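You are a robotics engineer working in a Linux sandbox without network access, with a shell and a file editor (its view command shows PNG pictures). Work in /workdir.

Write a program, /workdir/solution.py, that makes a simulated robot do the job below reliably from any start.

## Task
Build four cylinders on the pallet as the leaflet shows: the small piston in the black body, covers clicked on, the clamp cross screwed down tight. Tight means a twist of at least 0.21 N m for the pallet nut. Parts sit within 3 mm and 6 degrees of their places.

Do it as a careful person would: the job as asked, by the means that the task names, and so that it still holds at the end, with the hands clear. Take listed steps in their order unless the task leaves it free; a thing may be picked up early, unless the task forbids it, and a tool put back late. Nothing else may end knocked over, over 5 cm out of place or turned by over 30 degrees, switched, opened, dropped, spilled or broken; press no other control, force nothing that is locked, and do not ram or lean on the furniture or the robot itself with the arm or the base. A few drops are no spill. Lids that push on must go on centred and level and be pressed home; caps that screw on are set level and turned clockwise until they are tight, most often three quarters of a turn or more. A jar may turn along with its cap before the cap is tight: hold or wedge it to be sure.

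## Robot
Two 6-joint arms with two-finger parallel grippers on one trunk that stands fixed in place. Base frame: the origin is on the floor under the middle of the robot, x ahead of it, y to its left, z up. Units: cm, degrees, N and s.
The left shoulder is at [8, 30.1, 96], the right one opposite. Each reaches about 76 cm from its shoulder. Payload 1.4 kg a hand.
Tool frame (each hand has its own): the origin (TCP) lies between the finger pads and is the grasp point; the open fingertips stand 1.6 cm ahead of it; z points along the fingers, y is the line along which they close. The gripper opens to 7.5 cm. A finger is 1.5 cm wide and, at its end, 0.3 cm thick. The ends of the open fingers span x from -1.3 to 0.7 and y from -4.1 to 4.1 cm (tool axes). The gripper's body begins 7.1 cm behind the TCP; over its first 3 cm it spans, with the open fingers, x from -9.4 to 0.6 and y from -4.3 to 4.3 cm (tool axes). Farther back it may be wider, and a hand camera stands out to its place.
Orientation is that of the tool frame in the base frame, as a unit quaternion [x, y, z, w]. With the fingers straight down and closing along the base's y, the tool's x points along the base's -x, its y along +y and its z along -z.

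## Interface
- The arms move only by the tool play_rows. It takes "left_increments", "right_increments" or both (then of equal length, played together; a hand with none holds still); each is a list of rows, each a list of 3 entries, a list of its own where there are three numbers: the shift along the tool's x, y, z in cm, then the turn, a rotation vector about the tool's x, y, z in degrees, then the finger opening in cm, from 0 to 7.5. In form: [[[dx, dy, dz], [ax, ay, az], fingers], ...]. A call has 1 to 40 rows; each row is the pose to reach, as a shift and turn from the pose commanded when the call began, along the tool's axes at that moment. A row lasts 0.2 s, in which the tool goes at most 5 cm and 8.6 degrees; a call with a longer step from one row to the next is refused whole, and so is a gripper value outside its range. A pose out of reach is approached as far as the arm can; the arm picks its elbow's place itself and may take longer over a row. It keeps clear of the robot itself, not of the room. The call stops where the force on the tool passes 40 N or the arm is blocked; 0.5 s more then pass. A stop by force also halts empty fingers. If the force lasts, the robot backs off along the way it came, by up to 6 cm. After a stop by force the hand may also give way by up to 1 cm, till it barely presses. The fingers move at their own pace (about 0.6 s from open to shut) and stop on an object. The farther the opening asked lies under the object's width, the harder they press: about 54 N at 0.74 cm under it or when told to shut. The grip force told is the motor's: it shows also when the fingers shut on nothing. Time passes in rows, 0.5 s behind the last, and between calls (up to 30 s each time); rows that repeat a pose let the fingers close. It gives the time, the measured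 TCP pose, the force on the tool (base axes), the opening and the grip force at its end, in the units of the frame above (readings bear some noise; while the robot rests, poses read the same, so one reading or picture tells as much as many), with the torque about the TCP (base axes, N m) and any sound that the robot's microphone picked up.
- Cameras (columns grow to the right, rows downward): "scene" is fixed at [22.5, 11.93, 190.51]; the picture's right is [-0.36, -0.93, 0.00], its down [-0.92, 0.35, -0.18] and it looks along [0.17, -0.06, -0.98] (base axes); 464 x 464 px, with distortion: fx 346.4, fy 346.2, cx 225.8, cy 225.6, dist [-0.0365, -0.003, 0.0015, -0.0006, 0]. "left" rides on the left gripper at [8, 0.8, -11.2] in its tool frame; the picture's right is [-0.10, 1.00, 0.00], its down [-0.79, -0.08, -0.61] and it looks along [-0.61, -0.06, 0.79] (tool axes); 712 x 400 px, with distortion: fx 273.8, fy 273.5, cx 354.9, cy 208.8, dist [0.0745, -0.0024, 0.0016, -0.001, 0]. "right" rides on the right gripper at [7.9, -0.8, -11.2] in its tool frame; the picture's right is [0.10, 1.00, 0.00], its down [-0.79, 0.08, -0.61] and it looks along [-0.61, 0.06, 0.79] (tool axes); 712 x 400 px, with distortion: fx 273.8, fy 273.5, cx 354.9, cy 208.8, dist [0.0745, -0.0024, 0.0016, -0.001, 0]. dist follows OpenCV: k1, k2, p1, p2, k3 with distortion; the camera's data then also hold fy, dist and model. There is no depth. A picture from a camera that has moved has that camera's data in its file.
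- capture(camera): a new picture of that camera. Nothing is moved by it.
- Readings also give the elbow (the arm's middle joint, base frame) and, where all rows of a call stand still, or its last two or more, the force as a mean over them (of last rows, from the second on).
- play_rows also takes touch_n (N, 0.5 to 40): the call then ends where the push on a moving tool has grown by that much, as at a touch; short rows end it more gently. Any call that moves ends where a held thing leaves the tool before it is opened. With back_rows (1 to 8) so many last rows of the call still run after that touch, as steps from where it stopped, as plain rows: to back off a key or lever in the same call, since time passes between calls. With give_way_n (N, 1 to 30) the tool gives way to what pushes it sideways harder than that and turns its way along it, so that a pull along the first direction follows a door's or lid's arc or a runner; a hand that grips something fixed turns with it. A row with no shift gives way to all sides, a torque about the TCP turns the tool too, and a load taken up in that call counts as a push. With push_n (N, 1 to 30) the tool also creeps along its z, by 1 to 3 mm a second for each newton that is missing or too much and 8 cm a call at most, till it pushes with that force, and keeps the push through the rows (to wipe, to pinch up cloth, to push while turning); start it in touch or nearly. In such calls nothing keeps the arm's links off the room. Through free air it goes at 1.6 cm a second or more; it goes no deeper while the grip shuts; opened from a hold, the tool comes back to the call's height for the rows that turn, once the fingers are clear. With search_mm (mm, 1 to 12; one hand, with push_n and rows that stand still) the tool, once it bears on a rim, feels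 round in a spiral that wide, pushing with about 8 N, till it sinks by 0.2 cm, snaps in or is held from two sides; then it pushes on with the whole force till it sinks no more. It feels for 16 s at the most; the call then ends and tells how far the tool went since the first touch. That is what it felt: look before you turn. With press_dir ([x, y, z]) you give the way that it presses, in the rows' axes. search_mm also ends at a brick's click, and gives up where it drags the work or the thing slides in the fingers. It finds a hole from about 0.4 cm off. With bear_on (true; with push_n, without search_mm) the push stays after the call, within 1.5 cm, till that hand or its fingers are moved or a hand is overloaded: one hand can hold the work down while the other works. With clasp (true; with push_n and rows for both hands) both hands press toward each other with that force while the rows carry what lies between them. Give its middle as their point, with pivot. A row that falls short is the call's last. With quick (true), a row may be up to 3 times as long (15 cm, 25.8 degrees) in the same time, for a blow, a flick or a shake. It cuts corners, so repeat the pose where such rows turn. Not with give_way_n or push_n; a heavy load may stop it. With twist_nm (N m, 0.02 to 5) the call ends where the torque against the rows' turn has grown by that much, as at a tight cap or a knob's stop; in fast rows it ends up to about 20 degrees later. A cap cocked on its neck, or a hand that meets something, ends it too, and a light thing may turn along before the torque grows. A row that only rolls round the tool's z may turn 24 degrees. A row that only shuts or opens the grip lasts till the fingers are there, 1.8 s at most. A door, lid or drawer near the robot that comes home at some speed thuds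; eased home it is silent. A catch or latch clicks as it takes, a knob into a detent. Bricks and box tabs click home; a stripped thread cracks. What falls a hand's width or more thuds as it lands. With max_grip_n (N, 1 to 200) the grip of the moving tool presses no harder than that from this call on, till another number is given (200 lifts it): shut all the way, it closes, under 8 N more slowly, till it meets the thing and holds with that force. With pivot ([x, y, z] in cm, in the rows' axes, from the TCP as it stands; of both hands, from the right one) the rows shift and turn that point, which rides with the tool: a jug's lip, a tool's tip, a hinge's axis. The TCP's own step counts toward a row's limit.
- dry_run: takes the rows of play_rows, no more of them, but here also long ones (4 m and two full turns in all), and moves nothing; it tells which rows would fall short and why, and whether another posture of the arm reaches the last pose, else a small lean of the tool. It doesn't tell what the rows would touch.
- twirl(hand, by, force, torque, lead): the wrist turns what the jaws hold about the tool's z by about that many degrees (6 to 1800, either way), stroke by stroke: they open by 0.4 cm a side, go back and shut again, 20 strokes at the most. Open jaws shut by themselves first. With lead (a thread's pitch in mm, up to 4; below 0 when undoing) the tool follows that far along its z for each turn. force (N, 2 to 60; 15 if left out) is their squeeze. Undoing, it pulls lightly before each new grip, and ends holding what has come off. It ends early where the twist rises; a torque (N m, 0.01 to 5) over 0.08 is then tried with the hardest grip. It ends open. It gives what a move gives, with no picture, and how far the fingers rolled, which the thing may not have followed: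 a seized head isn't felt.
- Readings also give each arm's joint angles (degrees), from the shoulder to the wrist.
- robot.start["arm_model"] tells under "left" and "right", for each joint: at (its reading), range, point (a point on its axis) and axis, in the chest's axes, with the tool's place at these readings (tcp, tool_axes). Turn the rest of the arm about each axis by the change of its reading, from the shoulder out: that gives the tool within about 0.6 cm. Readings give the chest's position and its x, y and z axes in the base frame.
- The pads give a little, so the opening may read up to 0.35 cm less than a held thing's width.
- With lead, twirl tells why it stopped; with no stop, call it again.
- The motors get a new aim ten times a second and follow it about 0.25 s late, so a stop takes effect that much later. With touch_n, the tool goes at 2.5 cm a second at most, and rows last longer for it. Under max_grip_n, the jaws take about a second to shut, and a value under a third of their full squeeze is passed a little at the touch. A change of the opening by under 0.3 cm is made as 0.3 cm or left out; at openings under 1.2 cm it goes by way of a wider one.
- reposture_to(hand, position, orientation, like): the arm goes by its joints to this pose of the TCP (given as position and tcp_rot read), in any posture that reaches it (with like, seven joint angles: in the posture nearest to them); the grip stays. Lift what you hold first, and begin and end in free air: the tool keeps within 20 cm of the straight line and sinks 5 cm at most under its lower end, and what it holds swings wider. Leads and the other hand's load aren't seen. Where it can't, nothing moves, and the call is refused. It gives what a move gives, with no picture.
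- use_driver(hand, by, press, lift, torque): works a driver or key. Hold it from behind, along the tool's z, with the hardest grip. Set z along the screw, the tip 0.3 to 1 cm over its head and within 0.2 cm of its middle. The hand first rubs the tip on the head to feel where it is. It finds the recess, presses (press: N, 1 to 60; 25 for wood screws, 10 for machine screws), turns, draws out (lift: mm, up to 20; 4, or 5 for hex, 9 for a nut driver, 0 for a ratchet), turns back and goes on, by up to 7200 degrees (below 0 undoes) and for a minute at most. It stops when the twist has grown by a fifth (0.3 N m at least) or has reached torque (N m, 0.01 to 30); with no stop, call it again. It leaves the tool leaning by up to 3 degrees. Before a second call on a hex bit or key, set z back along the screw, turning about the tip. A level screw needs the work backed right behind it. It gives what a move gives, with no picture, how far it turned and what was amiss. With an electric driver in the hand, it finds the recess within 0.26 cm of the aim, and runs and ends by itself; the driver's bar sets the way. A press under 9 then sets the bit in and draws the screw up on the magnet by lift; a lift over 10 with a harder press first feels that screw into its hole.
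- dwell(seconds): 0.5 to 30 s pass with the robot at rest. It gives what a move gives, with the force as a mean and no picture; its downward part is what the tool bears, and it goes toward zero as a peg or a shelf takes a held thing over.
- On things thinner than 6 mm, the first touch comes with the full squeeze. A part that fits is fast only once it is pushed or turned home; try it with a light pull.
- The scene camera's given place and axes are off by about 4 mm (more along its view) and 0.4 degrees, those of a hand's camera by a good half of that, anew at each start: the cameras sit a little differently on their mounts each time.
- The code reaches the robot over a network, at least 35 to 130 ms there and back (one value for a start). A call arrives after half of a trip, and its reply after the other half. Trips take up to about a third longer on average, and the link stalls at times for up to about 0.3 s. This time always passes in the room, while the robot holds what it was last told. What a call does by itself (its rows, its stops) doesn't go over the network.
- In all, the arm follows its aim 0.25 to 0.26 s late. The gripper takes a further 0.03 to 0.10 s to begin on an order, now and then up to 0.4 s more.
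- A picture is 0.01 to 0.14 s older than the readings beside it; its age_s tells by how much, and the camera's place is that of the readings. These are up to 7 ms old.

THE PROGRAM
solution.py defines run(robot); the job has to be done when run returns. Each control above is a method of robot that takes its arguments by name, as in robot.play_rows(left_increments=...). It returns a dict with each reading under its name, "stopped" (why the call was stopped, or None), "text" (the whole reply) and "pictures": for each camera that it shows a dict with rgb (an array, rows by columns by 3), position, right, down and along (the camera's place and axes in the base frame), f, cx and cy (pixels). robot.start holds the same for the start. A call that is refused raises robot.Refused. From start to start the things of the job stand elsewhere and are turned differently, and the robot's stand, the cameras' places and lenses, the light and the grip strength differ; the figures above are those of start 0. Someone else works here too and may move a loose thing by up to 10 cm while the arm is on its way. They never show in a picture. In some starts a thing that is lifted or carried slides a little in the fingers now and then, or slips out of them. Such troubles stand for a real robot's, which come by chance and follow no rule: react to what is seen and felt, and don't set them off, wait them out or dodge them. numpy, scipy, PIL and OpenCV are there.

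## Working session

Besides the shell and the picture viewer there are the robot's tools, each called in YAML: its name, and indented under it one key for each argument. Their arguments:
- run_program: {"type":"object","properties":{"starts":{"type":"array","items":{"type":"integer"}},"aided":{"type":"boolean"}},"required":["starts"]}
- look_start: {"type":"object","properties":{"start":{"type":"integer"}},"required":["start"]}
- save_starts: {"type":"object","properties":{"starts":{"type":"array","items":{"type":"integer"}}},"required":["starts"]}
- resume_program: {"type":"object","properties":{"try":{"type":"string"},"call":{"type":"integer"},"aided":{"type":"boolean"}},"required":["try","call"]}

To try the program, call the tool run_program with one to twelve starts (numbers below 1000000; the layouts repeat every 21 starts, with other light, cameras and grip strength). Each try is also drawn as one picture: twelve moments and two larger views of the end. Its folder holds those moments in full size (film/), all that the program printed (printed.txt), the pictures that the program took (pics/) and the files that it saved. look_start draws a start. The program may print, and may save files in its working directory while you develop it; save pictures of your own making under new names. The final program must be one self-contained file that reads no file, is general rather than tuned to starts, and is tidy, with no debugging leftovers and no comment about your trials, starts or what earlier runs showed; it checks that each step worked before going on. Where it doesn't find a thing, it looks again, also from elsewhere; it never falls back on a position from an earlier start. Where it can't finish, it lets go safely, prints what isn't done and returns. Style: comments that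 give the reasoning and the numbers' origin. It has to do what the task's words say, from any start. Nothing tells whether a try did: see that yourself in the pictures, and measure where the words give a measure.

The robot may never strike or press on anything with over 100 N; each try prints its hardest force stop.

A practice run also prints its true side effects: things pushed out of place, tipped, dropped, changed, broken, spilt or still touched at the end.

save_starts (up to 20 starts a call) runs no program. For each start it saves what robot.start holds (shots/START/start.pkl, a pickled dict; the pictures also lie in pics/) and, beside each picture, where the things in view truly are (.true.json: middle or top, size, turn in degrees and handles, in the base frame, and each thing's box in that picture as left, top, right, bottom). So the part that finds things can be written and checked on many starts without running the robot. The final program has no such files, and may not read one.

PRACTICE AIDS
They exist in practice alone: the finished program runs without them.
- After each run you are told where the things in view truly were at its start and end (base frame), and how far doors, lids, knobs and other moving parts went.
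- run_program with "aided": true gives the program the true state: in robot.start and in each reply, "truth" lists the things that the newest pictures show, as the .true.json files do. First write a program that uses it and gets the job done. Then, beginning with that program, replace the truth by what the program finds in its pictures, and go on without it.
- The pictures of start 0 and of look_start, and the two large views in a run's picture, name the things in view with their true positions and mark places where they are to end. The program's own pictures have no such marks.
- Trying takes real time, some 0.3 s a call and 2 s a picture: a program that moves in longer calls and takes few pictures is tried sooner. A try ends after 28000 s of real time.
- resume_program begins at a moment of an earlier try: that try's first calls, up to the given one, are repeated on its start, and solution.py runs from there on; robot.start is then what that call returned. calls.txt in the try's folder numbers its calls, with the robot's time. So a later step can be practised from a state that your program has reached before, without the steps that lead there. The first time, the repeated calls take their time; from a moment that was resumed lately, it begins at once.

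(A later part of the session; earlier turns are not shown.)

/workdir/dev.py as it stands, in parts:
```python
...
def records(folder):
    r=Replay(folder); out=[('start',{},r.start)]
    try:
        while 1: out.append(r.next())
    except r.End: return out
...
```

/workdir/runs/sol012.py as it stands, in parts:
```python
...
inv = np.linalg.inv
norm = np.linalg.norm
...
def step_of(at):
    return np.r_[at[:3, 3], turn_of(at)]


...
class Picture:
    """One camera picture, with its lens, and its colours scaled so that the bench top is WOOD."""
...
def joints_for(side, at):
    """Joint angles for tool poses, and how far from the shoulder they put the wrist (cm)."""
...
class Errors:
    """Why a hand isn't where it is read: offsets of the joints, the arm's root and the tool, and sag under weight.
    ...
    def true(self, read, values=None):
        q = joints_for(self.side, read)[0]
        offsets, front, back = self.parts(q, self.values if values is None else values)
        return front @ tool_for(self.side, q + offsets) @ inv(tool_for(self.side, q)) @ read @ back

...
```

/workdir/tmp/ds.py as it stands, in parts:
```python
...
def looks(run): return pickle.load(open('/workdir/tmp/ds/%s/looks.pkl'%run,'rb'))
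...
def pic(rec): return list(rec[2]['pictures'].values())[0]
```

View /workdir/tmp/a.png

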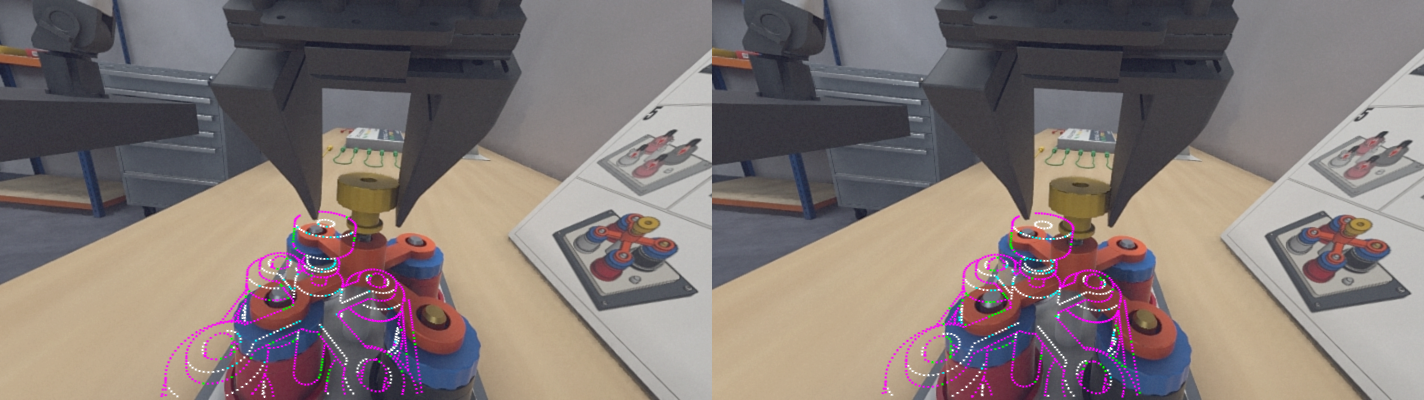

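```bash
cd /workdir/tmp; cat > t2.py <<'E'
from ds import *
for s in (0,2,3,4,7):
    run='012_start%d'%s; R=dev.records('/workdir/runs/'+run); L=looks(run); k=0
    for l in L:
        if l['n']<30: continue
        h=('left','right')[l['eye']]; side=(1,-1)[l['eye']]
        eb,ea=l['before']['eyes'][l['eye']],l['after']['eyes'][l['eye']]
        read=Picture(pic(R[l['n']])).read@inv(eb['given_mount']); q=joints_for(side,read)[0]
        E=Errors(side); E.values,E.posture=eb['values'],eb['posture']; b=E.true(read)
        d=step_of(inv(b)@l['tool']); sh=np.array(list(l['shares'].values())); m=np.average(sh[:,0],weights=sh[:,1]+1e-6)
        if norm(d[3:])>0.5 or norm(d[:3])>0.45 or m<0.6 or abs(q[4]-90)>26:
            k+=1
            if k<12: print(s,l['n'],h[0],'q',q.round(),'d',d,'share %.2f'%m,'F',R[l['n']-1][2].get(h+'_contact_force'))
    print(s,[e['values'][:6] for e in L[-1]['after']['eyes']])
E
python t2.py | sed -E 's/ +/ /g; s/\[ /[/g; s/ \]/]/g; s/([^0-9])0\.([0-9])/\1.\2/g'; grep -h "strokes" ../runs/012_start[0234]/log.txt
```

```text
0 30 l q [-15. 51. 51. 70. 89. -1.] d [.07 -.04 .04 .04 .08 .07] share .31 F [2.8, .9, .2]
0 32 l q [-25. 43. 65. 68. 89. -1.] d [.02 0. .02 .02 .05 -.01] share .36 F [1.4, .2, .9]
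0 435 r q [24. 64. 49. 43. 57. -48.] d [-.03 -.07 -0. -.01 .08 .13] share .91 F [-.7, -.6, .7]
0 438 r q [24. 67. 54. 34. 57. -48.] d [-.03 .02 0. .03 .06 .02] share .94 F [-.1, .4, .6]
0 441 r q [24. 67. 55. 34. 57. -47.] d [.04 0. .03 -.02 .06 -0.] share .95 F [2.2, .7, -1.3]
0 [array([1.19, .71, -.27, .03, 1.84, 1.61]), array([-.85, -.24, -.01, -1.05, .33, -2.01])]
2 40 l q [40. 66. 46. 39. 123. 42.] d [.12 -.08 .05 .17 .3 .01] share .82 F [-6.1, 6.5, -2.0]
2 43 l q [40. 68. 44. 38. 124. 41.] d [.03 .01 .05 .01 .07 .02] share .83 F [2.0, -2.2, -3.6]
2 50 l q [40. 65. 43. 37. 125. 42.] d [-.09 -.02 -.05 0. -.06 -.02] share .95 F [-.4, 1.6, -.7]
2 61 l q [23. 66. 46. 32. 61. -37.] d [.03 .14 -.12 -.23 .06 -.13] share .86 F [-.9, 1.2, -.2]
2 64 l q [24. 67. 48. 29. 60. -37.] d [.01 .01 -.01 -.03 .04 -.02] share .86 F [1.1, -.5, -.2]
2 70 l q [24. 66. 49. 29. 59. -37.] d [0. -.04 .03 .03 .01 0.] share .84 F [.0, -1.1, -.9]
2 73 l q [24. 67. 50. 27. 60. -37.] d [-.02 -.03 .01 .01 .02 -.01] share .80 F [2.0, -1.2, -.8]
2 79 l q [23. 66. 49. 29. 60. -38.] d [-.02 -.03 .02 .01 .01 -.01] share .85 F [1.0, .1, -.7]
2 82 l q [24. 67. 49. 28. 60. -38.] d [-.01 .03 -.02 -.02 -.01 -.02] share .84 F [-.6, -.7, .6]
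2 88 l q [24. 67. 49. 29. 60. -38.] d [.04 .04 0. -.03 .01 -.01] share .85 F [.5, .2, -.3]
2 91 l q [24. 66. 50. 28. 60. -38.] d [.02 -.04 .02 .01 .01 .01] share .82 F [-2.1, .1, -2.3]
2 [array([.51, .11, .11, .32, -.73, 1.86]), array([-.46, -.28, .39, 4.47, 1.09, -3.58])]
3 [array([-.76, .04, .24, -1.59, .05, -1.73]), array([.72, .14, .07, -.04, -.29, 1.62])]
4 86 l q [7. 61. 54. 47. 51. -61.] d [-.06 0. -.01 -.07 .06 -.1] share .92 F [-1.9, -.3, .1]
4 89 l q [7. 62. 55. 45. 51. -61.] d [-0. .03 -.03 -.04 .01 -.02] share .91 F [-6.5, .5, .2]
4 96 l q [7. 61. 54. 47. 51. -61.] d [.04 -.01 .06 -.01 .03 -.01] share .91 F [2.2, -.6, -.8]
4 532 r q [32. 69. 39. 27. 51. -30.] d [.02 .05 .13 .04 .09 .12] share .92 F [3.5, 2.8, .1]
4 539 r q [32. 68. 40. 27. 51. -31.] d [-.04 -.11 -.02 .04 -.03 -.05] share .91 F [-6.8, -3.9, .9]
4 546 r q [32. 68. 40. 27. 52. -31.] d [0. .02 -0. -.02 -.01 -.03] share .91 F [-6.2, -4.0, .1]
4 553 r q [32. 69. 39. 27. 51. -31.] d [-0. .01 -.01 -.01 -.01 -.01] share .91 F [-6.0, -2.9, .6]
4 558 r q [32. 69. 38. 28. 51. -31.] d [.02 .03 -.04 .05 .05 .01] share .90 F [-8.4, -3.4, .3]
4 563 r q [32. 68. 39. 27. 52. -30.] d [-.01 -.02 .03 -.01 -.01 -.02] share .91 F [-4.8, -3.0, .0]
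4 568 r q [32. 69. 37. 28. 51. -31.] d [-.01 0. -0. 0. -.02 -.01] share .91 F [-6.2, -4.1, -.1]
4 573 r q [32. 70. 37. 29. 51. -31.] d [-.03 .02 .01 .01 -.03 -.01] share .91 F [-6.4, -3.4, .8]
4 [array([.65, -.04, .28, .14, 2.23, -.3]), array([.09, .28, -.11, .66, .98, -1.51])]
7 30 l q [-13. 49. 56. 72. 90. 1.] d [.04 -.09 .02 .04 .1 .07] share .36 F [2.2, .3, -.2]
7 [array([-.24, .13, .69, -.93, -.05, -1.19]), array([-.06, .35, .08, 5.29, -.5 , 4.01])]
[502 615] strokes 20.0 -80.0 40.0 first -20.076709832124834 -120.0
[643 772] strokes 35.0 -30.0 90.0 first 30.088089103125867 -25.0
[569 632] strokes 25.0 -20.0 100.0 first 40.15058386150625 -40.0
[528 645] strokes 55.0 0.0 80.0 first 39.80382564978851 10.0
```

```bash
cd /workdir; ls; wc -l src/*; cat build.sh; cat src/s00_head.py src/s10_geom.py
```

```text
__pycache__
build.sh
dev.py
dev_tail.py
ex_base.py
old
pics
runs
shots
solution.py
src
start0
tmp
    8 src/s00_head.py
   66 src/s10_geom.py
  122 src/s20_shape.py
  138 src/s30_parts.py
  199 src/s40_fit.py
   58 src/s45_hand.py
   87 src/s50_kin.py
   87 src/s55_find.py
  271 src/s60_world.py
   65 src/s65_room.py
  171 src/s70_arm.py
  128 src/s75_plan.py
  396 src/s80_job.py
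 1796 total
#!/bin/bash
# build.sh [extra file]: the development build; "final": without the harness
cd /workdir
if [ "$1" = final ]; then cat src/s*.py | grep -v '^ *note(' > solution.py; else cat src/s*.py $1 dev_tail.py > solution.py; fi
python -m py_compile solution.py && wc -l solution.py
import copy
import itertools

import cv2
import numpy as np
from scipy.linalg import block_diag
from scipy.spatial import ConvexHull
from scipy.spatial.transform import Rotation

# ---------------------------------------------------------------- poses
# A pose is a 4 x 4 matrix, in cm.  Angles are in degrees unless a name says otherwise.

UP = np.array([0.0, 0.0, 1.0])
inv = np.linalg.inv
norm = np.linalg.norm


def turn(vector):
    return cv2.Rodrigues(np.radians(np.array(vector, float)))[0]


def turn_of(matrix):
    return np.degrees(Rotation.from_matrix(matrix[:3, :3]).as_rotvec())


def pose(place=(0, 0, 0), axes=np.eye(3)):
    out = np.eye(4)
    out[:3, :3], out[:3, 3] = axes, place
    return out


def step_pose(step):
    """The pose for six numbers: a shift and a rotation vector."""
    return pose(step[:3], turn(step[3:]))


def step_of(at):
    return np.r_[at[:3, 3], turn_of(at)]


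def upright(x, y, z, yaw=0.0):
    return pose((x, y, z), turn([0, 0, yaw]))


def moved(at, by):
    return pose(at[:3, 3] + by, at[:3, :3])


def carry(at, points):
    return np.asarray(points, float) @ at[:3, :3].T + at[:3, 3]


def yaw_of(at):
    return np.degrees(np.arctan2(at[1, 0], at[0, 0]))


def wrap(angle, period=360.0):
    return (angle + period / 2) % period - period / 2


def unit(v):
    return v / np.maximum(norm(v, axis=-1, keepdims=True), 1e-12)


def lean_of(at):
    return np.degrees(np.arccos(np.clip(at[2, 2], -1, 1)))


def ring(radius, z, count, first=0.0, last=None):
    """Points on a level circle, or on its arc between two angles."""
    a = np.radians(np.linspace(first, first + 360, count, endpoint=False) if last is None else np.linspace(first, last, count))
    return np.c_[radius * np.cos(a), radius * np.sin(a), np.full(count, z)]
```

```bash
cd /workdir; cat src/s70_arm.py src/s75_plan.py
```

```text
# ---------------------------------------------------------------- moving an arm


class Trouble(Exception):
    """A step didn't work out; the text says how."""


class Dropped(Trouble):
    pass


# The joints' stiffness (N m per radian), from pressing the fingertips on the bench.
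STIFFNESS = np.array([80.0, 80.0, 80.0, 10.0, 10.0, 10.0])


def between(a, b, share):
    return pose(a[:3, 3] + share * (b - a)[:3, 3], a[:3, :3] @ turn(share * turn_of(inv(a) @ b)))


def rows_needed(a, b, length, angle=8.2):
    return int(max(1, np.ceil(norm((b - a)[:3, 3]) / length), np.ceil(norm(turn_of(inv(a) @ b)) / angle)))


def line(a, b, length, angle=8.2):
    count = rows_needed(a, b, length, angle)
    return [between(a, b, (k + 1) / count) for k in range(count)]


class Arm:
    """One arm.  Poses are true ones unless they are called readings; the aim is the reading last commanded."""

    def __init__(self, robot, world, name):
        self.robot, self.world, self.name, self.side = robot, world, name, 1 if name == "left" else -1
        self.take(robot.start)
        self.aim, self.opening, self.trim, self.halted = self.reading, 7.5, np.zeros(6), False
        self.eye = world.add_eye(self.side, inv(self.reading) @ Picture(robot.start["pictures"][name]).read)
        self.errors = self.eye.errors

    def take(self, reply):
        def read(what):
            return np.array(reply[f"{self.name}_{what}"], float)

        self.reading = pose(read("position"), Rotation.from_quat(read("tcp_rot")).as_matrix())
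        self.force, self.torque, self.width = read("contact_force"), read("wrist_torque"), float(read("gripper_width"))
        self.text = reply["text"]

    def tool(self):
        return self.errors.true(self.reading)

    def strain(self, poses):
        """For tool poses: the wrist's distance from the shoulder, and how far the joints are from their stops."""
        offsets, front, back = self.errors.parts(joints_for(self.side, self.reading)[0], self.errors.values)
        q, stretch = joints_for(self.side, inv(front) @ poses @ inv(back))
        q = q - offsets
        return stretch, np.minimum(q - [-100, -80, 0, -88, 2, -118], [100, 100, 170, 88, 178, 118] - q).min(-1)

    def reading_for(self, at):
        reading = self.errors.read(at)
        if reading is None:
            raise Trouble(f"the {self.name} arm doesn't reach {at[:3, 3].round()}")
        return reading

    def play(self, readings, opening=None, **options):
        """Commands one reading per row.  Returns why the arm stopped early, or None."""
        self.opening = self.opening if opening is None else float(np.clip(opening, 0, 7.5))
        # A row may be 5 cm and 8.6 degrees long.
        readings = [at for a, b in zip([self.aim] + readings[:-1], readings) for at in line(a, b, 4.9, 8.5)]
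        for first in range(0, len(readings), 40):
            steps = [step_of(inv(self.aim) @ at) for at in readings[first:first + 40]]
            rows = [[step[:3].tolist(), step[3:].tolist(), self.opening] for step in steps]
            try:
                reply = self.robot.play_rows(**{self.name + "_increments": rows}, **options)
            except self.robot.Refused as refusal:
                raise Trouble(f"a move was refused: {refusal}")
            self.take(reply)
            self.aim, self.eye.opening = readings[first + len(rows) - 1], self.width
            stopped = reply["stopped"] or ("commanded pose is now" in self.text or "out of reach" in self.text) and "out of reach"
            if stopped:
                self.aim, self.trim, self.halted = self.reading, np.zeros(6), True
            if self.eye.load and self.opening == 0 and self.width < self.eye.load.kind.width - 0.6:
                raise Dropped(f"the {self.eye.load.kind.name} left the fingers")
            if stopped:
                return stopped
        return None

    def grip(self, opening, **options):
        self.play([self.aim], opening, **options)

    def trimmed(self, reading):
        return pose(reading[:3, 3] + self.trim[:3], turn(self.trim[3:]) @ reading[:3, :3])

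    def go(self, at, length=1.0, learn=1.0, opening=None, **options):
        """A straight, short move.  Friction holds each joint some 0.3 degrees off its command; what that leaves over
        (or the share of it in learn) is added to the next commands."""
        reading = self.reading_for(at)
        stopped = self.play(line(self.aim, self.trimmed(reading), length, 6.0), opening, **options)
        if not stopped:
            self.learn(reading, learn)
        return stopped

    def learn(self, reading, share):
        left_over = turn_of(reading @ inv(self.reading))
        self.trim[:3] = np.clip(self.trim[:3] + share * (reading - self.reading)[:3, 3], -1.6, 1.6)
        self.trim[3:] = np.clip(self.trim[3:] + 0.7 * share * left_over * (abs(left_over) > 0.3), -2.5, 2.5)

    def settle(self, at, level, height, tries=4, length=0.6):
        """Goes there, and again till the tool is within level of the place and within height of its height."""
        for _ in range(tries):
            miss = (self.tool() - at)[:3, 3]
            if norm(miss[:2]) < level and abs(miss[2]) < height and norm(turn_of(inv(at) @ self.tool())) < 0.8:
                break
            if self.go(at, length):
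                raise Trouble(f"the {self.name} hand met something")

    def pushing(self, reading, force):
        """The command that makes the soft joints press straight down with this force (N) while the tool is held here."""
        q = joints_for(self.side, reading)[0]
        sinking = [(tool_for(self.side, q) - tool_for(self.side, q + 0.1 * e))[2, 3] / 100 / np.radians(0.1) for e in np.eye(6)]
        return tool_for(self.side, q + np.degrees(force * np.array(sinking) / STIFFNESS))

    def within_reach(self, at):
        """The pose, drawn toward the shoulder if need be."""
        while self.strain(at)[0] > 51.1:
            at = moved(at, 0.3 * unit((root_of(self.side) - at[:3, 3]) * [1, 1, 0]))
        return at

    def travel(self, goal, room, opening=None):
        """Straight up, across by the joints as low as the things allow, and straight down to the goal."""
        start = self.tool()
        points = hand_points(max(self.width, opening or 0), self.eye.mount)
        if self.eye.load:
            points = np.r_[points, load_points(self.eye.load.kind, self.eye.hold)]
        # A part may have been moved unseen, so nothing passes lower than the tallest of them (4.6 cm) and 1 cm more.
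        lowest = max(max(min(at[2, 3], 88.0), at[2, 3] + TABLE_Z + 5.6 - carry(at, points[:, :3])[:, 2].min()) for at in (start, goal))
        for height in np.arange(lowest, 104, 1.0):
            ends = [self.within_reach(moved(at, UP * max(0, height - at[2, 3]))) for at in (start, goal)]
            q0, q1 = [joints_for(self.side, self.reading_for(at))[0] for at in ends]
            across = np.array([tool_for(self.side, q0 + share * (q1 - q0)) for share in np.linspace(0, 1, 31)])
            true = np.array([self.errors.true(across[0]) @ inv(across[0]), self.errors.true(across[-1]) @ inv(across[-1])])
            path = [between(*true, share) @ at for share, at in zip(np.linspace(0, 1, 31), across)]
            # On the move the tool strays from its command by up to a centimetre.
            if room.clearance(np.array(path), points, 1.2).min() > 1.5:
                break
        else:
            raise Trouble("there is no free way for the hand")
        # The first and the last row are short, to start and end gently.
        pace = np.cumsum([0] + [max(norm((b - a)[:3, 3]) / (3.6 if self.eye.load else 4.5), norm(turn_of(inv(a) @ b)) / 7.8)
                                for a, b in zip(across[:-1], across[1:])])
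        marks = np.r_[0.4, np.linspace(0.4, pace[-1] - 0.4, int(pace[-1] + 0.2) + 1)[1:], pace[-1]] if pace[-1] > 1 else pace[-1:]
        last = self.reading_for(goal)
        up = line(self.aim, across[0], 2.0) if ends[0][2, 3] > start[2, 3] + 0.3 else []
        over = [tool_for(self.side, q0 + share * (q1 - q0)) for share in np.interp(marks, pace, np.linspace(0, 1, 31))]
        down = line(across[-1], last, 1.6) if ends[1][2, 3] > goal[2, 3] + 0.05 else []
        rows = up + over + down
        stopped = self.play(rows + rows[-1:], opening)
        if stopped:
            raise Trouble(f"the {self.name} hand was stopped on its way: {stopped}")
        # A stop leaves the robot's own command known to a centimetre only.  In free air the tool shows where it is.
        if self.halted:
            self.aim, self.halted = self.reading, False
        self.trim = np.r_[(self.aim - self.reading)[:3, 3], np.zeros(3)]

    def picture(self):
        return self.robot.capture(camera=self.name)["pictures"][self.name]

    def look(self, scatter=None):
        view = self.world.open_view(self.eye, self.picture())
        self.world.learn(view, scatter)
        return view


# ---------------------------------------------------------------- planning the grips
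# Straight down, the arms reach only 49 cm, so most grips are tilted.  A part stays upright only if it is put down
# with the tilt that it was taken with.  Where no tilt suits both ends, it is put down in between and taken anew.

TILTS = np.arange(0.0, 61, 5)
YAWS = np.arange(-180.0, 180, 5)
GRIP_AXES = np.array([[orient(yaw, tilt) for yaw in YAWS] for tilt in TILTS])
# One more putting down and taking up costs as much as a grip with no room to spare.
HOP_COST = 6.0


def grip_pose(kind, place, axes):
    """The tool's poses, for the given axes, that hold a part standing at place."""
    out = np.zeros(axes.shape[:-2] + (4, 4))
    out[..., :3, :3], out[..., 3, 3] = axes, 1
    out[..., :2, 3] = place[:2] - (axes @ PAD)[..., :2]
    out[..., 2, 3] = place[2] + kind.finger_height - (axes @ [FINGER_NEAR, 0, FINGER_TIP])[..., 2]
    return out


class Hop:
    """One carrying of a part: the arm, the tool's axes where it takes and where it leaves it, and its pose there."""

    def __init__(self, cost, arm, take, leave, goal, last):
        self.cost, self.arm, self.take, self.leave, self.goal, self.last = cost, arm, take, leave, goal, last


def grip_costs(arm, kind, place, room, opening, rise):
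    """What each tilt and yaw costs at one place, from which the hand also has to rise; infinite where it can't be."""
    poses = grip_pose(kind, place, GRIP_AXES)
    stretch, spare = arm.strain(poses)
    above = arm.strain(poses + pose(UP * rise) - np.eye(4))[0]
    can = (stretch < 50.7) & (above < 51.2) & (spare > 5)
    gap = np.zeros(can.shape)
    gap[can] = room.clearance(poses[can], hand_points(opening, arm.eye.mount))
    out = place - root_of(arm.side)
    askew = wrap(YAWS - np.degrees(np.arctan2(out[1], out[0])))
    cost = (((TILTS[:, None] - 22) / 25) ** 2 + (askew / 70) ** 2 + (np.maximum(stretch - 48, 0) / 2) ** 2
            + (np.maximum(1.5 - gap, 0) / 0.5) ** 2 + (np.maximum(15 - spare, 0) / 10) ** 2)
    return np.where(can & (gap > 0.3), cost, np.inf)


def join(take, leave):
    """For each turn of the part (in steps of YAWS from 0): the cost of the best pair of grips, its tilt and first yaw."""
    count = len(YAWS)
    later = (np.arange(count)[:, None] + np.arange(count)) % count
    both = (take[:, None, :] + leave[:, later]).transpose(1, 0, 2).reshape(count, -1)
    return both.min(1), *np.unravel_index(both.argmin(1), take.shape)


class Planner:
    def __init__(self, world, arms):
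        self.world, self.arms = world, arms

    def room(self, without=(), axis=None):
        """The room between the standing things.  What stands on the given axis belongs between the fingers."""
        columns = np.concatenate([columns_of(t) for t in self.world.standing() if t not in without])
        return Room(columns if axis is None else columns[norm(columns[:, :2] - axis[:2], axis=1) > 0.4])

    def spots(self, thing, room):
        """A few free places on the bench near the arms, each with the turns (as in join) at which the thing fits."""
        world, kind = self.world, thing.kind
        # What the thing covers now is bench too.
        covered = [norm(world.cells - c[:2], axis=-1) < c[3] + 2.0 for c in columns_of(thing)]
        bare = cv2.morphologyEx((world.bare | np.any(covered, 0)).astype(np.uint8), cv2.MORPH_CLOSE, np.ones((3, 3)))
        inside = cv2.distanceTransform(np.pad(bare, 1), cv2.DIST_L2, 5)[1:-1, 1:-1]
        places = world.cells[inside > (6.5 if kind is PALLET else kind.radius + 1.5)]
        points = load_points(kind, np.eye(4)) + [0, 0, 0.05, 0]
        yaws = yaw_of(thing.at) + YAWS + 180 if kind.period else np.zeros(1)
        # The nearer the middle between the arms, the more grips there are; the pallet mostly needs room to turn.
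        liked = np.array([44.0, 30.0] if kind is PALLET else [38.0, np.clip(thing.at[1, 3], -8, 8)])
        places = places[np.argsort(norm(places - liked, axis=1))]
        found = []
        while len(places) and len(found) < 6:
            poses = np.array([upright(*places[0], TABLE_Z, yaw) for yaw in yaws])
            cells = np.rint(np.array([carry(at, points[:, :3])[:, :2] for at in poses]) - world.cells[0, 0]).astype(int)
            cells = cells.clip(0, np.array(bare.shape) - 1)
            fits = (room.clearance(poses, points) > (1.0 if kind.period else 2.2)) & bare[cells[..., 0], cells[..., 1]].all(1)
            if fits.any():
                found.append((poses[0, :3, 3], np.broadcast_to(fits, YAWS.shape)))
            places = places[norm(places - places[0], axis=1) > (5.0 if fits.any() else 1.5)]
        return found

    def plan(self, thing, goal, rise, relay=True):
        """The first hop of the cheapest way to bring the thing to its goal pose, or None."""
        kind, count = thing.kind, len(YAWS)
        turns = np.arange(count) * 360.0 / count
        needed = yaw_of(goal) - yaw_of(thing.at)
        right_turn = abs(wrap(turns - needed, kind.period)) <= 180 / count if kind.period else np.ones(count, bool)
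        here, there = self.room(axis=thing.at[:3, 3]), self.room([thing], goal[:3, 3])
        takes = {arm: grip_costs(arm, kind, thing.at[:3, 3], here, kind.width + TAKE_GAP, 4.5) for arm in self.arms}
        leaves = {arm: grip_costs(arm, kind, goal[:3, 3], there, kind.width + LEAVE_GAP, rise) for arm in self.arms}

        def first_hop(leave, rest, place, last):
            hops = []
            for arm in self.arms:
                cost, tilt, yaw = join(takes[arm], leave[arm])
                k = (cost + rest).argmin()
                turned = turns[k] + (wrap(needed - turns[k], kind.period) if last and kind.period else 0)
                hops.append(Hop((cost + rest)[k], arm, GRIP_AXES[tilt[k], yaw[k]], turn(UP * turned) @ GRIP_AXES[tilt[k], yaw[k]],
                                upright(*place, yaw_of(thing.at) + turned), last))
            return hops

        hops = first_hop(leaves, np.where(right_turn, 0, np.inf), goal[:3, 3], True)
        if relay and min(hop.cost for hop in hops) > HOP_COST + 2:
            room = self.room([thing])
            spots = self.spots(thing, room)
            grips = [{arm: grip_costs(arm, kind, place, room, kind.width + TAKE_GAP, 4.5) for arm in self.arms} for place, _ in spots]
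            later = (np.arange(count)[:, None] + np.arange(count)) % count

            def onward(a, b, rest):
                """The cost from each turn at a, by one hop to b, where rest is the cost from each turn on."""
                return (np.min([join(a[arm], b[arm])[0] for arm in self.arms], 0) + rest[later]).min(1)

            rests = [np.where(fits, HOP_COST + onward(a, leaves, np.where(right_turn, 0, np.inf)), np.inf) for a, (_, fits) in zip(grips, spots)]
            for _ in range(2 if kind.period else 1):
                rests = [np.where(fits, np.min([rest] + [HOP_COST + onward(a, b, r) for b, r in zip(grips, rests)], 0), np.inf)
                         for a, (_, fits), rest in zip(grips, spots, rests)]
            for (place, _), grip, rest in zip(spots, grips, rests):
                hops += first_hop(grip, rest, place, False)
        best = min(hops, key=lambda hop: hop.cost)
        return best if np.isfinite(best.cost) else None


# How much wider than a part the fingers stand when they come down on it, and when they let it go.
TAKE_GAP, LEAVE_GAP = 1.8, 1.0
```

```bash
cd /workdir; cat src/s80_job.py
```

```text
# ---------------------------------------------------------------- the job


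def note(*words):
    pass


class Seat:
    """Where a part belongs: over a point of another thing.  Heights are those of its underside in that thing's frame:
    at home, where it first meets something on the way down, and where the fingers let it go."""

    def __init__(self, kind, parent, spot, home, entry, release=None):
        self.kind, self.parent, self.spot = kind, parent, spot
        self.home, self.entry, self.release = home, entry, home if release is None else release
        self.thing = None

    def at(self, height):
        return self.parent.at @ pose((*self.spot, height))


class Job:
    # Where each hand looks from: the bearing (outward) and distance from its arm's root, the height, the yaw off that
    # bearing and the tilt.  The first views show the base plate, and the postures differ enough to tell the errors.
    OUTLOOKS = ((-25, 47, 92, -25, 15), (-38, 41, 95, 0, 5), (-48, 32, 95, 25, -8), (-12, 27, 95, 0, -12),
                (22, 33, 95, 10, 0), (3, 45, 95, 0, 12))
    PARK = (25, 30, 97, 0, 0)

    def __init__(self, robot):
        self.world = World()
        self.arms = [Arm(robot, self.world, name) for name in ("left", "right")]
        self.planner = Planner(self.world, self.arms)
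        self.parked = set()

    @staticmethod
    def outlook(arm, bearing, distance, height, yaw, tilt):
        place = root_of(arm.side) * [1, 1, 0] + turn(UP * arm.side * bearing)[:, 0] * distance + UP * height
        return pose(place, orient(arm.side * (bearing + yaw), tilt))

    def park(self, arm):
        if arm not in self.parked:
            arm.travel(self.outlook(arm, *self.PARK), self.planner.room())
            self.parked.add(arm)

    def travel(self, arm, goal, opening=None):
        """Only one arm works at a time; the other waits at its own side."""
        self.park(self.arms[arm is self.arms[0]])
        self.parked.discard(arm)
        arm.travel(goal, self.planner.room(), opening)

    def survey(self):
        """Finds each camera's place on its hand, the base plate, the arms' errors and the parts."""
        world = self.world
        for arm in self.arms:
            pictures = []
            for outlook in self.OUTLOOKS:
                rows = line(arm.aim, self.outlook(arm, *outlook), 4.6)
                arm.play(rows + rows[-1:])
                pictures.append(arm.picture())
            arm.play(line(arm.aim, self.outlook(arm, *self.PARK), 4.6))
            self.parked.add(arm)
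            arm.eye.mount, share = fit_mount([Picture(data) for data in pictures], arm.eye.given_mount, arm.width)
            note("mount", step_of(arm.eye.given_mount @ inv(arm.eye.mount)), share)
            for data in pictures:
                view = world.open_view(arm.eye, data)
                if not world.all_of(BASE):
                    world.discover(view, [BASE])
                if world.all_of(BASE):
                    world.all_of(BASE)[0].placed = True
                    world.learn(view)
                    new = world.discover(view, KINDS[1:])
                    note("new", [(t.kind.name, t.at[:2, 3]) for t in new])
        note("counts", [(k.name, len(world.all_of(k))) for k in KINDS if len(world.all_of(k)) != k.count])

    def look(self, arm, scatter=None):
        """A picture from where the hand is.  What isn't where it was, or is still missing, is looked for in it."""
        view = arm.look(scatter)
        kinds = [kind for kind in KINDS if sum(not t.misses for t in self.world.all_of(kind)) < kind.count]
        if kinds:
            new = self.world.discover(view, kinds)
            note("looked for", [k.name for k in kinds], "new", [(t.kind.name, t.at[:2, 3]) for t in new])
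        return view

    def look_at(self, place, yaw=0, scatter=None):
        """A picture of a place on the bench, taken from 15 cm before it by the nearer arm."""
        arm = min(self.arms, key=lambda arm: norm((place[:2] - root_of(arm.side)[:2])) - 6 * (arm not in self.parked))
        out = place[:2] - root_of(arm.side)[:2]
        bearing = np.degrees(np.arctan2(out[1], out[0]))
        distance = np.clip(norm(out) - 8, 26, 58)
        # The camera, 8 cm behind and 11 cm above the tool, looks 38 degrees farther ahead than the fingers point.
        tilt = np.clip(np.degrees(np.arctan2(norm(out) - distance + 8, 25)) - 30 + np.clip(distance - 42, 0, 20), -15, 30)
        at = self.outlook(arm, arm.side * bearing, distance, 89, 0, tilt)
        spin = upright(*place[:2], 0, yaw) @ inv(upright(*place[:2], 0))
        self.travel(arm, arm.within_reach(spin @ at), 7.5)
        return self.look(arm, scatter)

    def free(self, kind):
        return [t for t in self.world.all_of(kind) if not t.placed]

    def find(self, kind):
        """Looks for a part where one was last seen, then all over the bench, and then again from other sides."""
        near = [place + by for place in self.world.gone.get(kind, [])[-2:] for by in ((0, 0), (-7, 7), (-7, -7), (8, 0))]
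        bench = [(x, y) for y in (52, 32, 12, -8, -28, -48) for x in (30, 48, 66)]
        for yaw in (0, 35, -35):
            for place in near + bench:
                self.look_at(np.array(place, float), yaw)
                if any(not t.misses for t in self.free(kind)):
                    return
        raise Trouble(f"no {kind.name} is to be seen")

    def choose(self, seat):
        """The free part of the right kind that is easiest to bring, and its first hop."""
        if all(t.misses for t in self.free(seat.kind)):
            for thing in self.free(seat.kind):
                self.world.gone.setdefault(seat.kind, []).append(thing.at[:2, 3])
            self.find(seat.kind)
        goal, rise = seat.at(seat.release), seat.entry - seat.release + HOVER
        for relay in (False, True):
            plans = [(thing, self.planner.plan(thing, goal, rise, relay)) for thing in self.free(seat.kind) if not thing.misses]
            plans = [(thing, hop) for thing, hop in plans if hop and (relay or hop.cost < HOP_COST + 2)]
            if plans:
                return min(plans, key=lambda plan: plan[1].cost)
        raise Trouble(f"no {seat.kind.name} is within reach")

    def take(self, thing, hop):
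        """Takes the part up.  Returns False where it or its neighbours weren't where they had been seen."""
        arm, kind, eye = hop.arm, thing.kind, hop.arm.eye
        planned = thing.at

        def grip():
            return grip_pose(kind, thing.at[:3, 3], hop.take)

        def as_planned():
            view = self.look(arm)
            gap = self.planner.room(axis=thing.at[:3, 3]).clearance(grip(), hand_points(arm.width, eye.mount))
            note("gap", gap, "miss", (arm.tool() - grip())[:3, 3])
            return view.shows(thing) and thing in self.world.things and gap > 0.1 and norm((thing.at - planned)[:2, 3]) < 1.5

        self.world.stir(thing, 0.1)
        self.travel(arm, arm.within_reach(moved(grip(), UP * max(4.5, kind.height - kind.finger_height + 1.5))), kind.width + TAKE_GAP)
        if not as_planned():
            return False
        if arm.go(moved(grip(), UP * 0.5), 1.2):
            raise Trouble(f"the hand met something over the {kind.name}")
        arm.settle(grip(), 0.08, 0.08)
        if not as_planned():
            return False
        arm.settle(grip(), 0.1, 0.1)
        arm.grip(0)
        if not -0.5 < arm.width - kind.width < 0.2:
            arm.grip(kind.width + TAKE_GAP)
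            thing.misses += 1
            return False
        # The fingers centre the part between them.
        hold = inv(arm.tool()) @ thing.at
        axis_at_pads = carry(hold, UP * (kind.finger_height + 0.7))
        note("taken", kind.name, "width", arm.width, "off", axis_at_pads)
        eye.load, eye.hold = thing, moved(hold, (0, -axis_at_pads[1], 0))
        eye.taken = eye.hold
        arm.go(moved(arm.tool(), UP * 1.2), 0.6, learn=0)
        self.look(arm)
        return True

    def insert(self, hop, seat):
        """Lowers the part in the fingers onto its seat."""
        arm, eye, kind = hop.arm, hop.arm.eye, seat.kind

        def aim(height, offset=(0, 0, 0)):
            at, yaw = seat.at(height), yaw_of(hop.goal)
            yaw += wrap(yaw_of(at) - yaw, kind.period) if kind.period else 0
            return upright(*at[:3, 3] + offset, yaw) @ inv(eye.hold)

        def height():
            return (arm.tool() @ eye.hold)[2, 3] - seat.parent.at[2, 3]

        self.travel(arm, arm.within_reach(aim(seat.entry + HOVER)))
        # One picture tells a place least well along its line of sight, so further tries go along that line first.
        ahead = unit((aim(0) @ eye.mount)[:3, 2] * [1, 1, 0])
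        for along, across in ((0, 0), (0, 0), (1, 0), (-1, 0), (0, 1), (0, -1), (2, 0), (-2, 0)):
            offset = 0.18 * (along * ahead + across * np.cross(UP, ahead))
            self.line_up(arm, lambda above: aim(seat.entry + above, offset))
            if self.lower(arm, seat, lambda h: aim(h, offset), height):
                return
            arm.go(arm.within_reach(aim(seat.entry + HOVER + 0.3, offset)), 0.8, learn=0)
        raise Trouble(f"the {kind.name} doesn't go in")

    def line_up(self, arm, aim):
        """Comes down in steps to just over the seat, each step making up for what the last one missed.  Friction holds
        the joints back by the same amount only while they keep their direction, so a miss at the end means a new run."""
        for last_run in (False, False, True):
            self.look(arm)
            arm.go(aim(1.35), 0.5)
            note("m1", (arm.tool() - aim(1.35))[:3, 3])
            arm.go(aim(0.9), 0.5)
            note("m2", (arm.tool() - aim(0.9))[:3, 3])
            self.look(arm)
            arm.go(aim(0.55), 0.5, 0.7)
            note("m3", (arm.tool() - aim(0.55))[:3, 3])
            arm.go(aim(0.22), 0.5, 0.6)
            miss = (arm.tool() - aim(0.22))[:3, 3]
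            note("m4", miss)
            if norm(miss[:2]) < 0.12 or last_run:
                return
            arm.go(arm.within_reach(aim(HOVER + 0.3)), 0.8, learn=0)

    def lower(self, arm, seat, aim, height):
        """Goes down to where the part is let go.  Returns False if it is held up on the way."""
        def reaches(goal, slack, pace):
            # A command 0.5 cm too low presses with about 5 N, which is enough to slide down a chamfer.
            for beyond in (0.05, 0.5):
                arm.go(aim(goal - beyond), pace, learn=0)
                note("down to", goal, (arm.tool() - aim(goal))[:3, 3])
                if height() < goal + slack:
                    return True
            return False

        first = seat.entry - 0.7
        if first > seat.release + 0.3 and not reaches(first, 0.3, 0.3):
            return False
        if seat.kind is COVER:
            return reaches(seat.release + 0.3, 0.3, 0.5) and self.click_on(arm, aim(seat.release))
        return reaches(seat.release, 0.2, 0.4)

    def click_on(self, arm, at):
        """Presses the cover straight down, harder and harder, till it snaps in."""
        rest = arm.aim
        for force in (14, 18, 22, 26, 30):
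            stopped = arm.play(line(arm.aim, arm.trimmed(arm.pushing(arm.reading_for(at), force)), 0.7, 2.5))
            note("pressed", force, (arm.tool() - at)[:3, 3])
            snapped = "snap" in arm.text or "click" in arm.text
            if snapped or stopped:
                break
        if not stopped:
            arm.play(line(arm.aim, rest, 1.5))
        return snapped

    def let_go(self, arm, place, for_good):
        """Opens the fingers from a part that stands at place."""
        eye, thing = arm.eye, arm.eye.load
        self.world.put(thing, pose(place, (arm.tool() @ eye.hold)[:3, :3]), 0.1)
        eye.load, thing.placed = None, for_good
        arm.grip(thing.kind.width + LEAVE_GAP)

    def stands(self, arm, thing, at):
        """Rises, and looks whether the thing stands at this pose within the leaflet's 0.3 cm and 6 degrees."""
        arm.go(arm.within_reach(moved(arm.tool(), UP * 3.5)), 0.9, learn=0)
        loose = {thing: np.array([0.05, 0.05, 0.3, 1.5, 1.5, 0.3])}
        view = self.look(arm, loose)
        if thing.kind is SPRING and thing.placed:
            # It sinks out of sight; what can be seen is that it doesn't hang on the rod any more.
            shares = [self.world.confirm(view, SPRING, moved(at, UP * up), [thing])[0] for up in (2.1, 2.8)]
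            note("spring hangs", shares)
            return True
        for yaw in (30, -30):
            if view.shows(thing):
                break
            view = self.look_at(at[:2, 3], yaw, loose)
        if not view.shows(thing) or thing not in view.poses:
            note("NOT SEEN", thing.kind.name)
            return True
        off = (view.poses[thing] - at)[:3, 3]
        note("stands", thing.kind.name, off, "lean %.1f" % lean_of(view.poses[thing]))
        return True

    def screw_down(self, arm, seat):
        """Turns the nut clockwise about the post, stroke by stroke, till it is tight."""
        eye, nut, pallet = arm.eye, arm.eye.load, seat.parent
        height, tilt = (arm.tool() @ eye.hold)[2, 3], 180 - lean_of(arm.tool())

        def place():
            return np.r_[seat.at(seat.release)[:2, 3], height]

        def yaw_now():
            return wrap(yaw_of(arm.tool()) + 180)

        def at(yaw, down=0.0):
            return grip_pose(NUT, place() - UP * down, orient(yaw, tilt))

        def arc(end, down=0.0, step=7.5):
            yaws = np.linspace(yaw_now(), end, int(abs(end - yaw_now()) / step) + 2)[1:]
            return [arm.trimmed(arm.reading_for(at(yaw, down))) for yaw in yaws]

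        costs = grip_costs(arm, NUT, place() - UP * 0.8, self.planner.room(axis=place()), NUT.width + LEAVE_GAP, 0.8)
        row = np.abs(TILTS - tilt).argmin()
        last = min(YAWS[np.isfinite(costs[row]) & (YAWS > yaw_now() - 100)].min(initial=180), yaw_now() - 10)
        # Later strokes take the cheapest tilt and 120 degrees of yaw, or less where the arm's reach leaves less.
        for count in (25, 21, 17, 13, 9, 5):
            sums = np.lib.stride_tricks.sliding_window_view(costs, count, axis=1).mean(-1)
            if sums.min() < 6:
                break
        row, column = np.unravel_index(sums.argmin(), sums.shape)
        note("strokes", TILTS[row], YAWS[column], YAWS[column + count - 1], "first", yaw_now(), last)
        idle, twists, turned = [], [], 0.0
        # The thread is 0.75 cm long at a pitch of 0.125 cm: six turns.
        while turned < 9 * 360:
            first = yaw_now()
            # The twist grows by 0.017 N m a degree once the nut bears, so the last bit is felt in small steps.
            if twists or arm.play(arc(last, 0.15), twist_nm=0.15):
                while yaw_now() > last + 3 and not (len(twists) > 1 and np.mean(twists[-2:]) > TIGHT):
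                    arm.play([arm.trimmed(arm.reading_for(at(yaw_now() - 4 - 6 * max(twists[-1:] + [0]))))])
                    twists.append(arm.torque[2] - np.median(idle or [0.05]))
                    note("twist", yaw_now(), twists[-1])
            else:
                idle.append(arm.torque[2])
            turned += first - yaw_now()
            tight = len(twists) > 1 and np.mean(twists[-2:]) > TIGHT
            if twists:
                arm.play([arm.reading])
                twists = twists if twists[-1] > 0.1 else []
            if eye.load:
                self.let_go(arm, place(), True)
            else:
                arm.grip(NUT.width + LEAVE_GAP)
            if tight:
                return
            tilt, last = TILTS[row], YAWS[column]
            arm.play(arc(YAWS[column + count - 1], step=8.2))
            view = self.look(arm, {nut: np.array([0.03, 0.03, 0.3, 1, 1, 0.1])})
            if nut in view.poses:
                height = view.poses[nut][2, 3]
                nut.at = pose(place())
            note("STROKE", "turned %.0f" % turned, "height %.2f" % (height - pallet.at[2, 3]), idle[-1:])
            arm.settle(at(YAWS[column + count - 1]), 0.12, 0.2, 2)
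            arm.grip(0)
            if not -0.5 < arm.width - NUT.width < 0.2:
                raise Trouble("the fingers missed the nut")
        raise Trouble("the nut doesn't get tight")

    def dropped(self, arm):
        thing = arm.eye.load
        thing.at = upright(*(arm.tool() @ arm.eye.hold)[:2, 3], TABLE_Z)
        arm.eye.load = None
        self.world.forget(thing)
        note("DROPPED", thing.kind.name, thing.at[:2, 3], arm.text.split("chest axes")[-1])
        self.look(arm)
        self.look_at(thing.at[:2, 3])

    def bring(self, seat):
        for _ in range(10):
            thing, hop = self.choose(seat)
            arm = hop.arm
            note("HOP", thing.kind.name, thing.at[:2, 3], arm.name, "cost %.1f" % hop.cost, "tilt %.0f" % (180 - lean_of(hop.take)), "yaws %.0f %.0f" % (yaw_of(hop.take) % 360 - 180, yaw_of(hop.leave) % 360 - 180), hop.goal[:3, 3], hop.last)
            place = seat if hop.last else Seat(seat.kind, Thing(None, hop.goal, None), (0, 0), 0, 0)
            try:
                if not self.take(thing, hop):
                    continue
                self.insert(hop, place)
                if hop.last and seat.kind is NUT:
                    self.screw_down(arm, seat)
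                else:
                    self.let_go(arm, (seat.at(seat.home) if hop.last else arm.tool() @ arm.eye.hold)[:3, 3] * [1, 1, hop.last] + UP * TABLE_Z * (not hop.last), hop.last)
            except Dropped:
                self.dropped(arm)
                continue
            if hop.last:
                self.world.stir(seat.parent, 0.03)
            if self.stands(arm, thing, place.at(place.home)) and hop.last:
                seat.thing = thing
                return
        raise Trouble(f"the {seat.kind.name} couldn't be taken")

    def fill(self, seats):
        """The far seats come first, so that the hand needn't reach over what it has just placed."""
        for seat in sorted(seats, key=lambda seat: -seat.at(0)[0, 3]):
            self.bring(seat)
        return [seat.thing for seat in seats]

    def build(self):
        middle, rod_top = (0, 0), BORE_FLOOR + LARGE_PISTON.height
        [pallet] = self.fill([Seat(PALLET, self.world.all_of(BASE)[0], middle, BASE_TOP, 2.51)])
        bodies = self.fill([Seat(BODIES[stuff], pallet, spot, DECK, 1.56) for spot, stuff in NESTS])
        self.fill([Seat(SMALL_PISTON if body.kind is BODIES[BLACK] else LARGE_PISTON, body, middle, BORE_FLOOR, 2.8) for body in bodies])
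        self.fill([Seat(SPRING, body, middle, BORE_FLOOR + HEAD_TOP, rod_top, BODY_TOP) for body in bodies])
        self.fill([Seat(COVER, body, middle, BODY_TOP - PLUG, rod_top) for body in bodies])
        self.fill([Seat(CROSS, pallet, middle, 4.9, POST_TOP)])
        self.fill([Seat(NUT, pallet, middle, 7.12, POST_TOP, 7.8)])

    def finish(self):
        try:
            self.build()
            print("done")
        except Trouble as trouble:
            print("not done:", trouble)
            note("TROUBLE", trouble)
        for arm in self.arms:
            if not arm.eye.load:
                self.park(arm)


HOVER = 1.9
TIGHT = 0.36


def run(robot):
    job = Job(robot)
    job.survey()
    job.finish()
```

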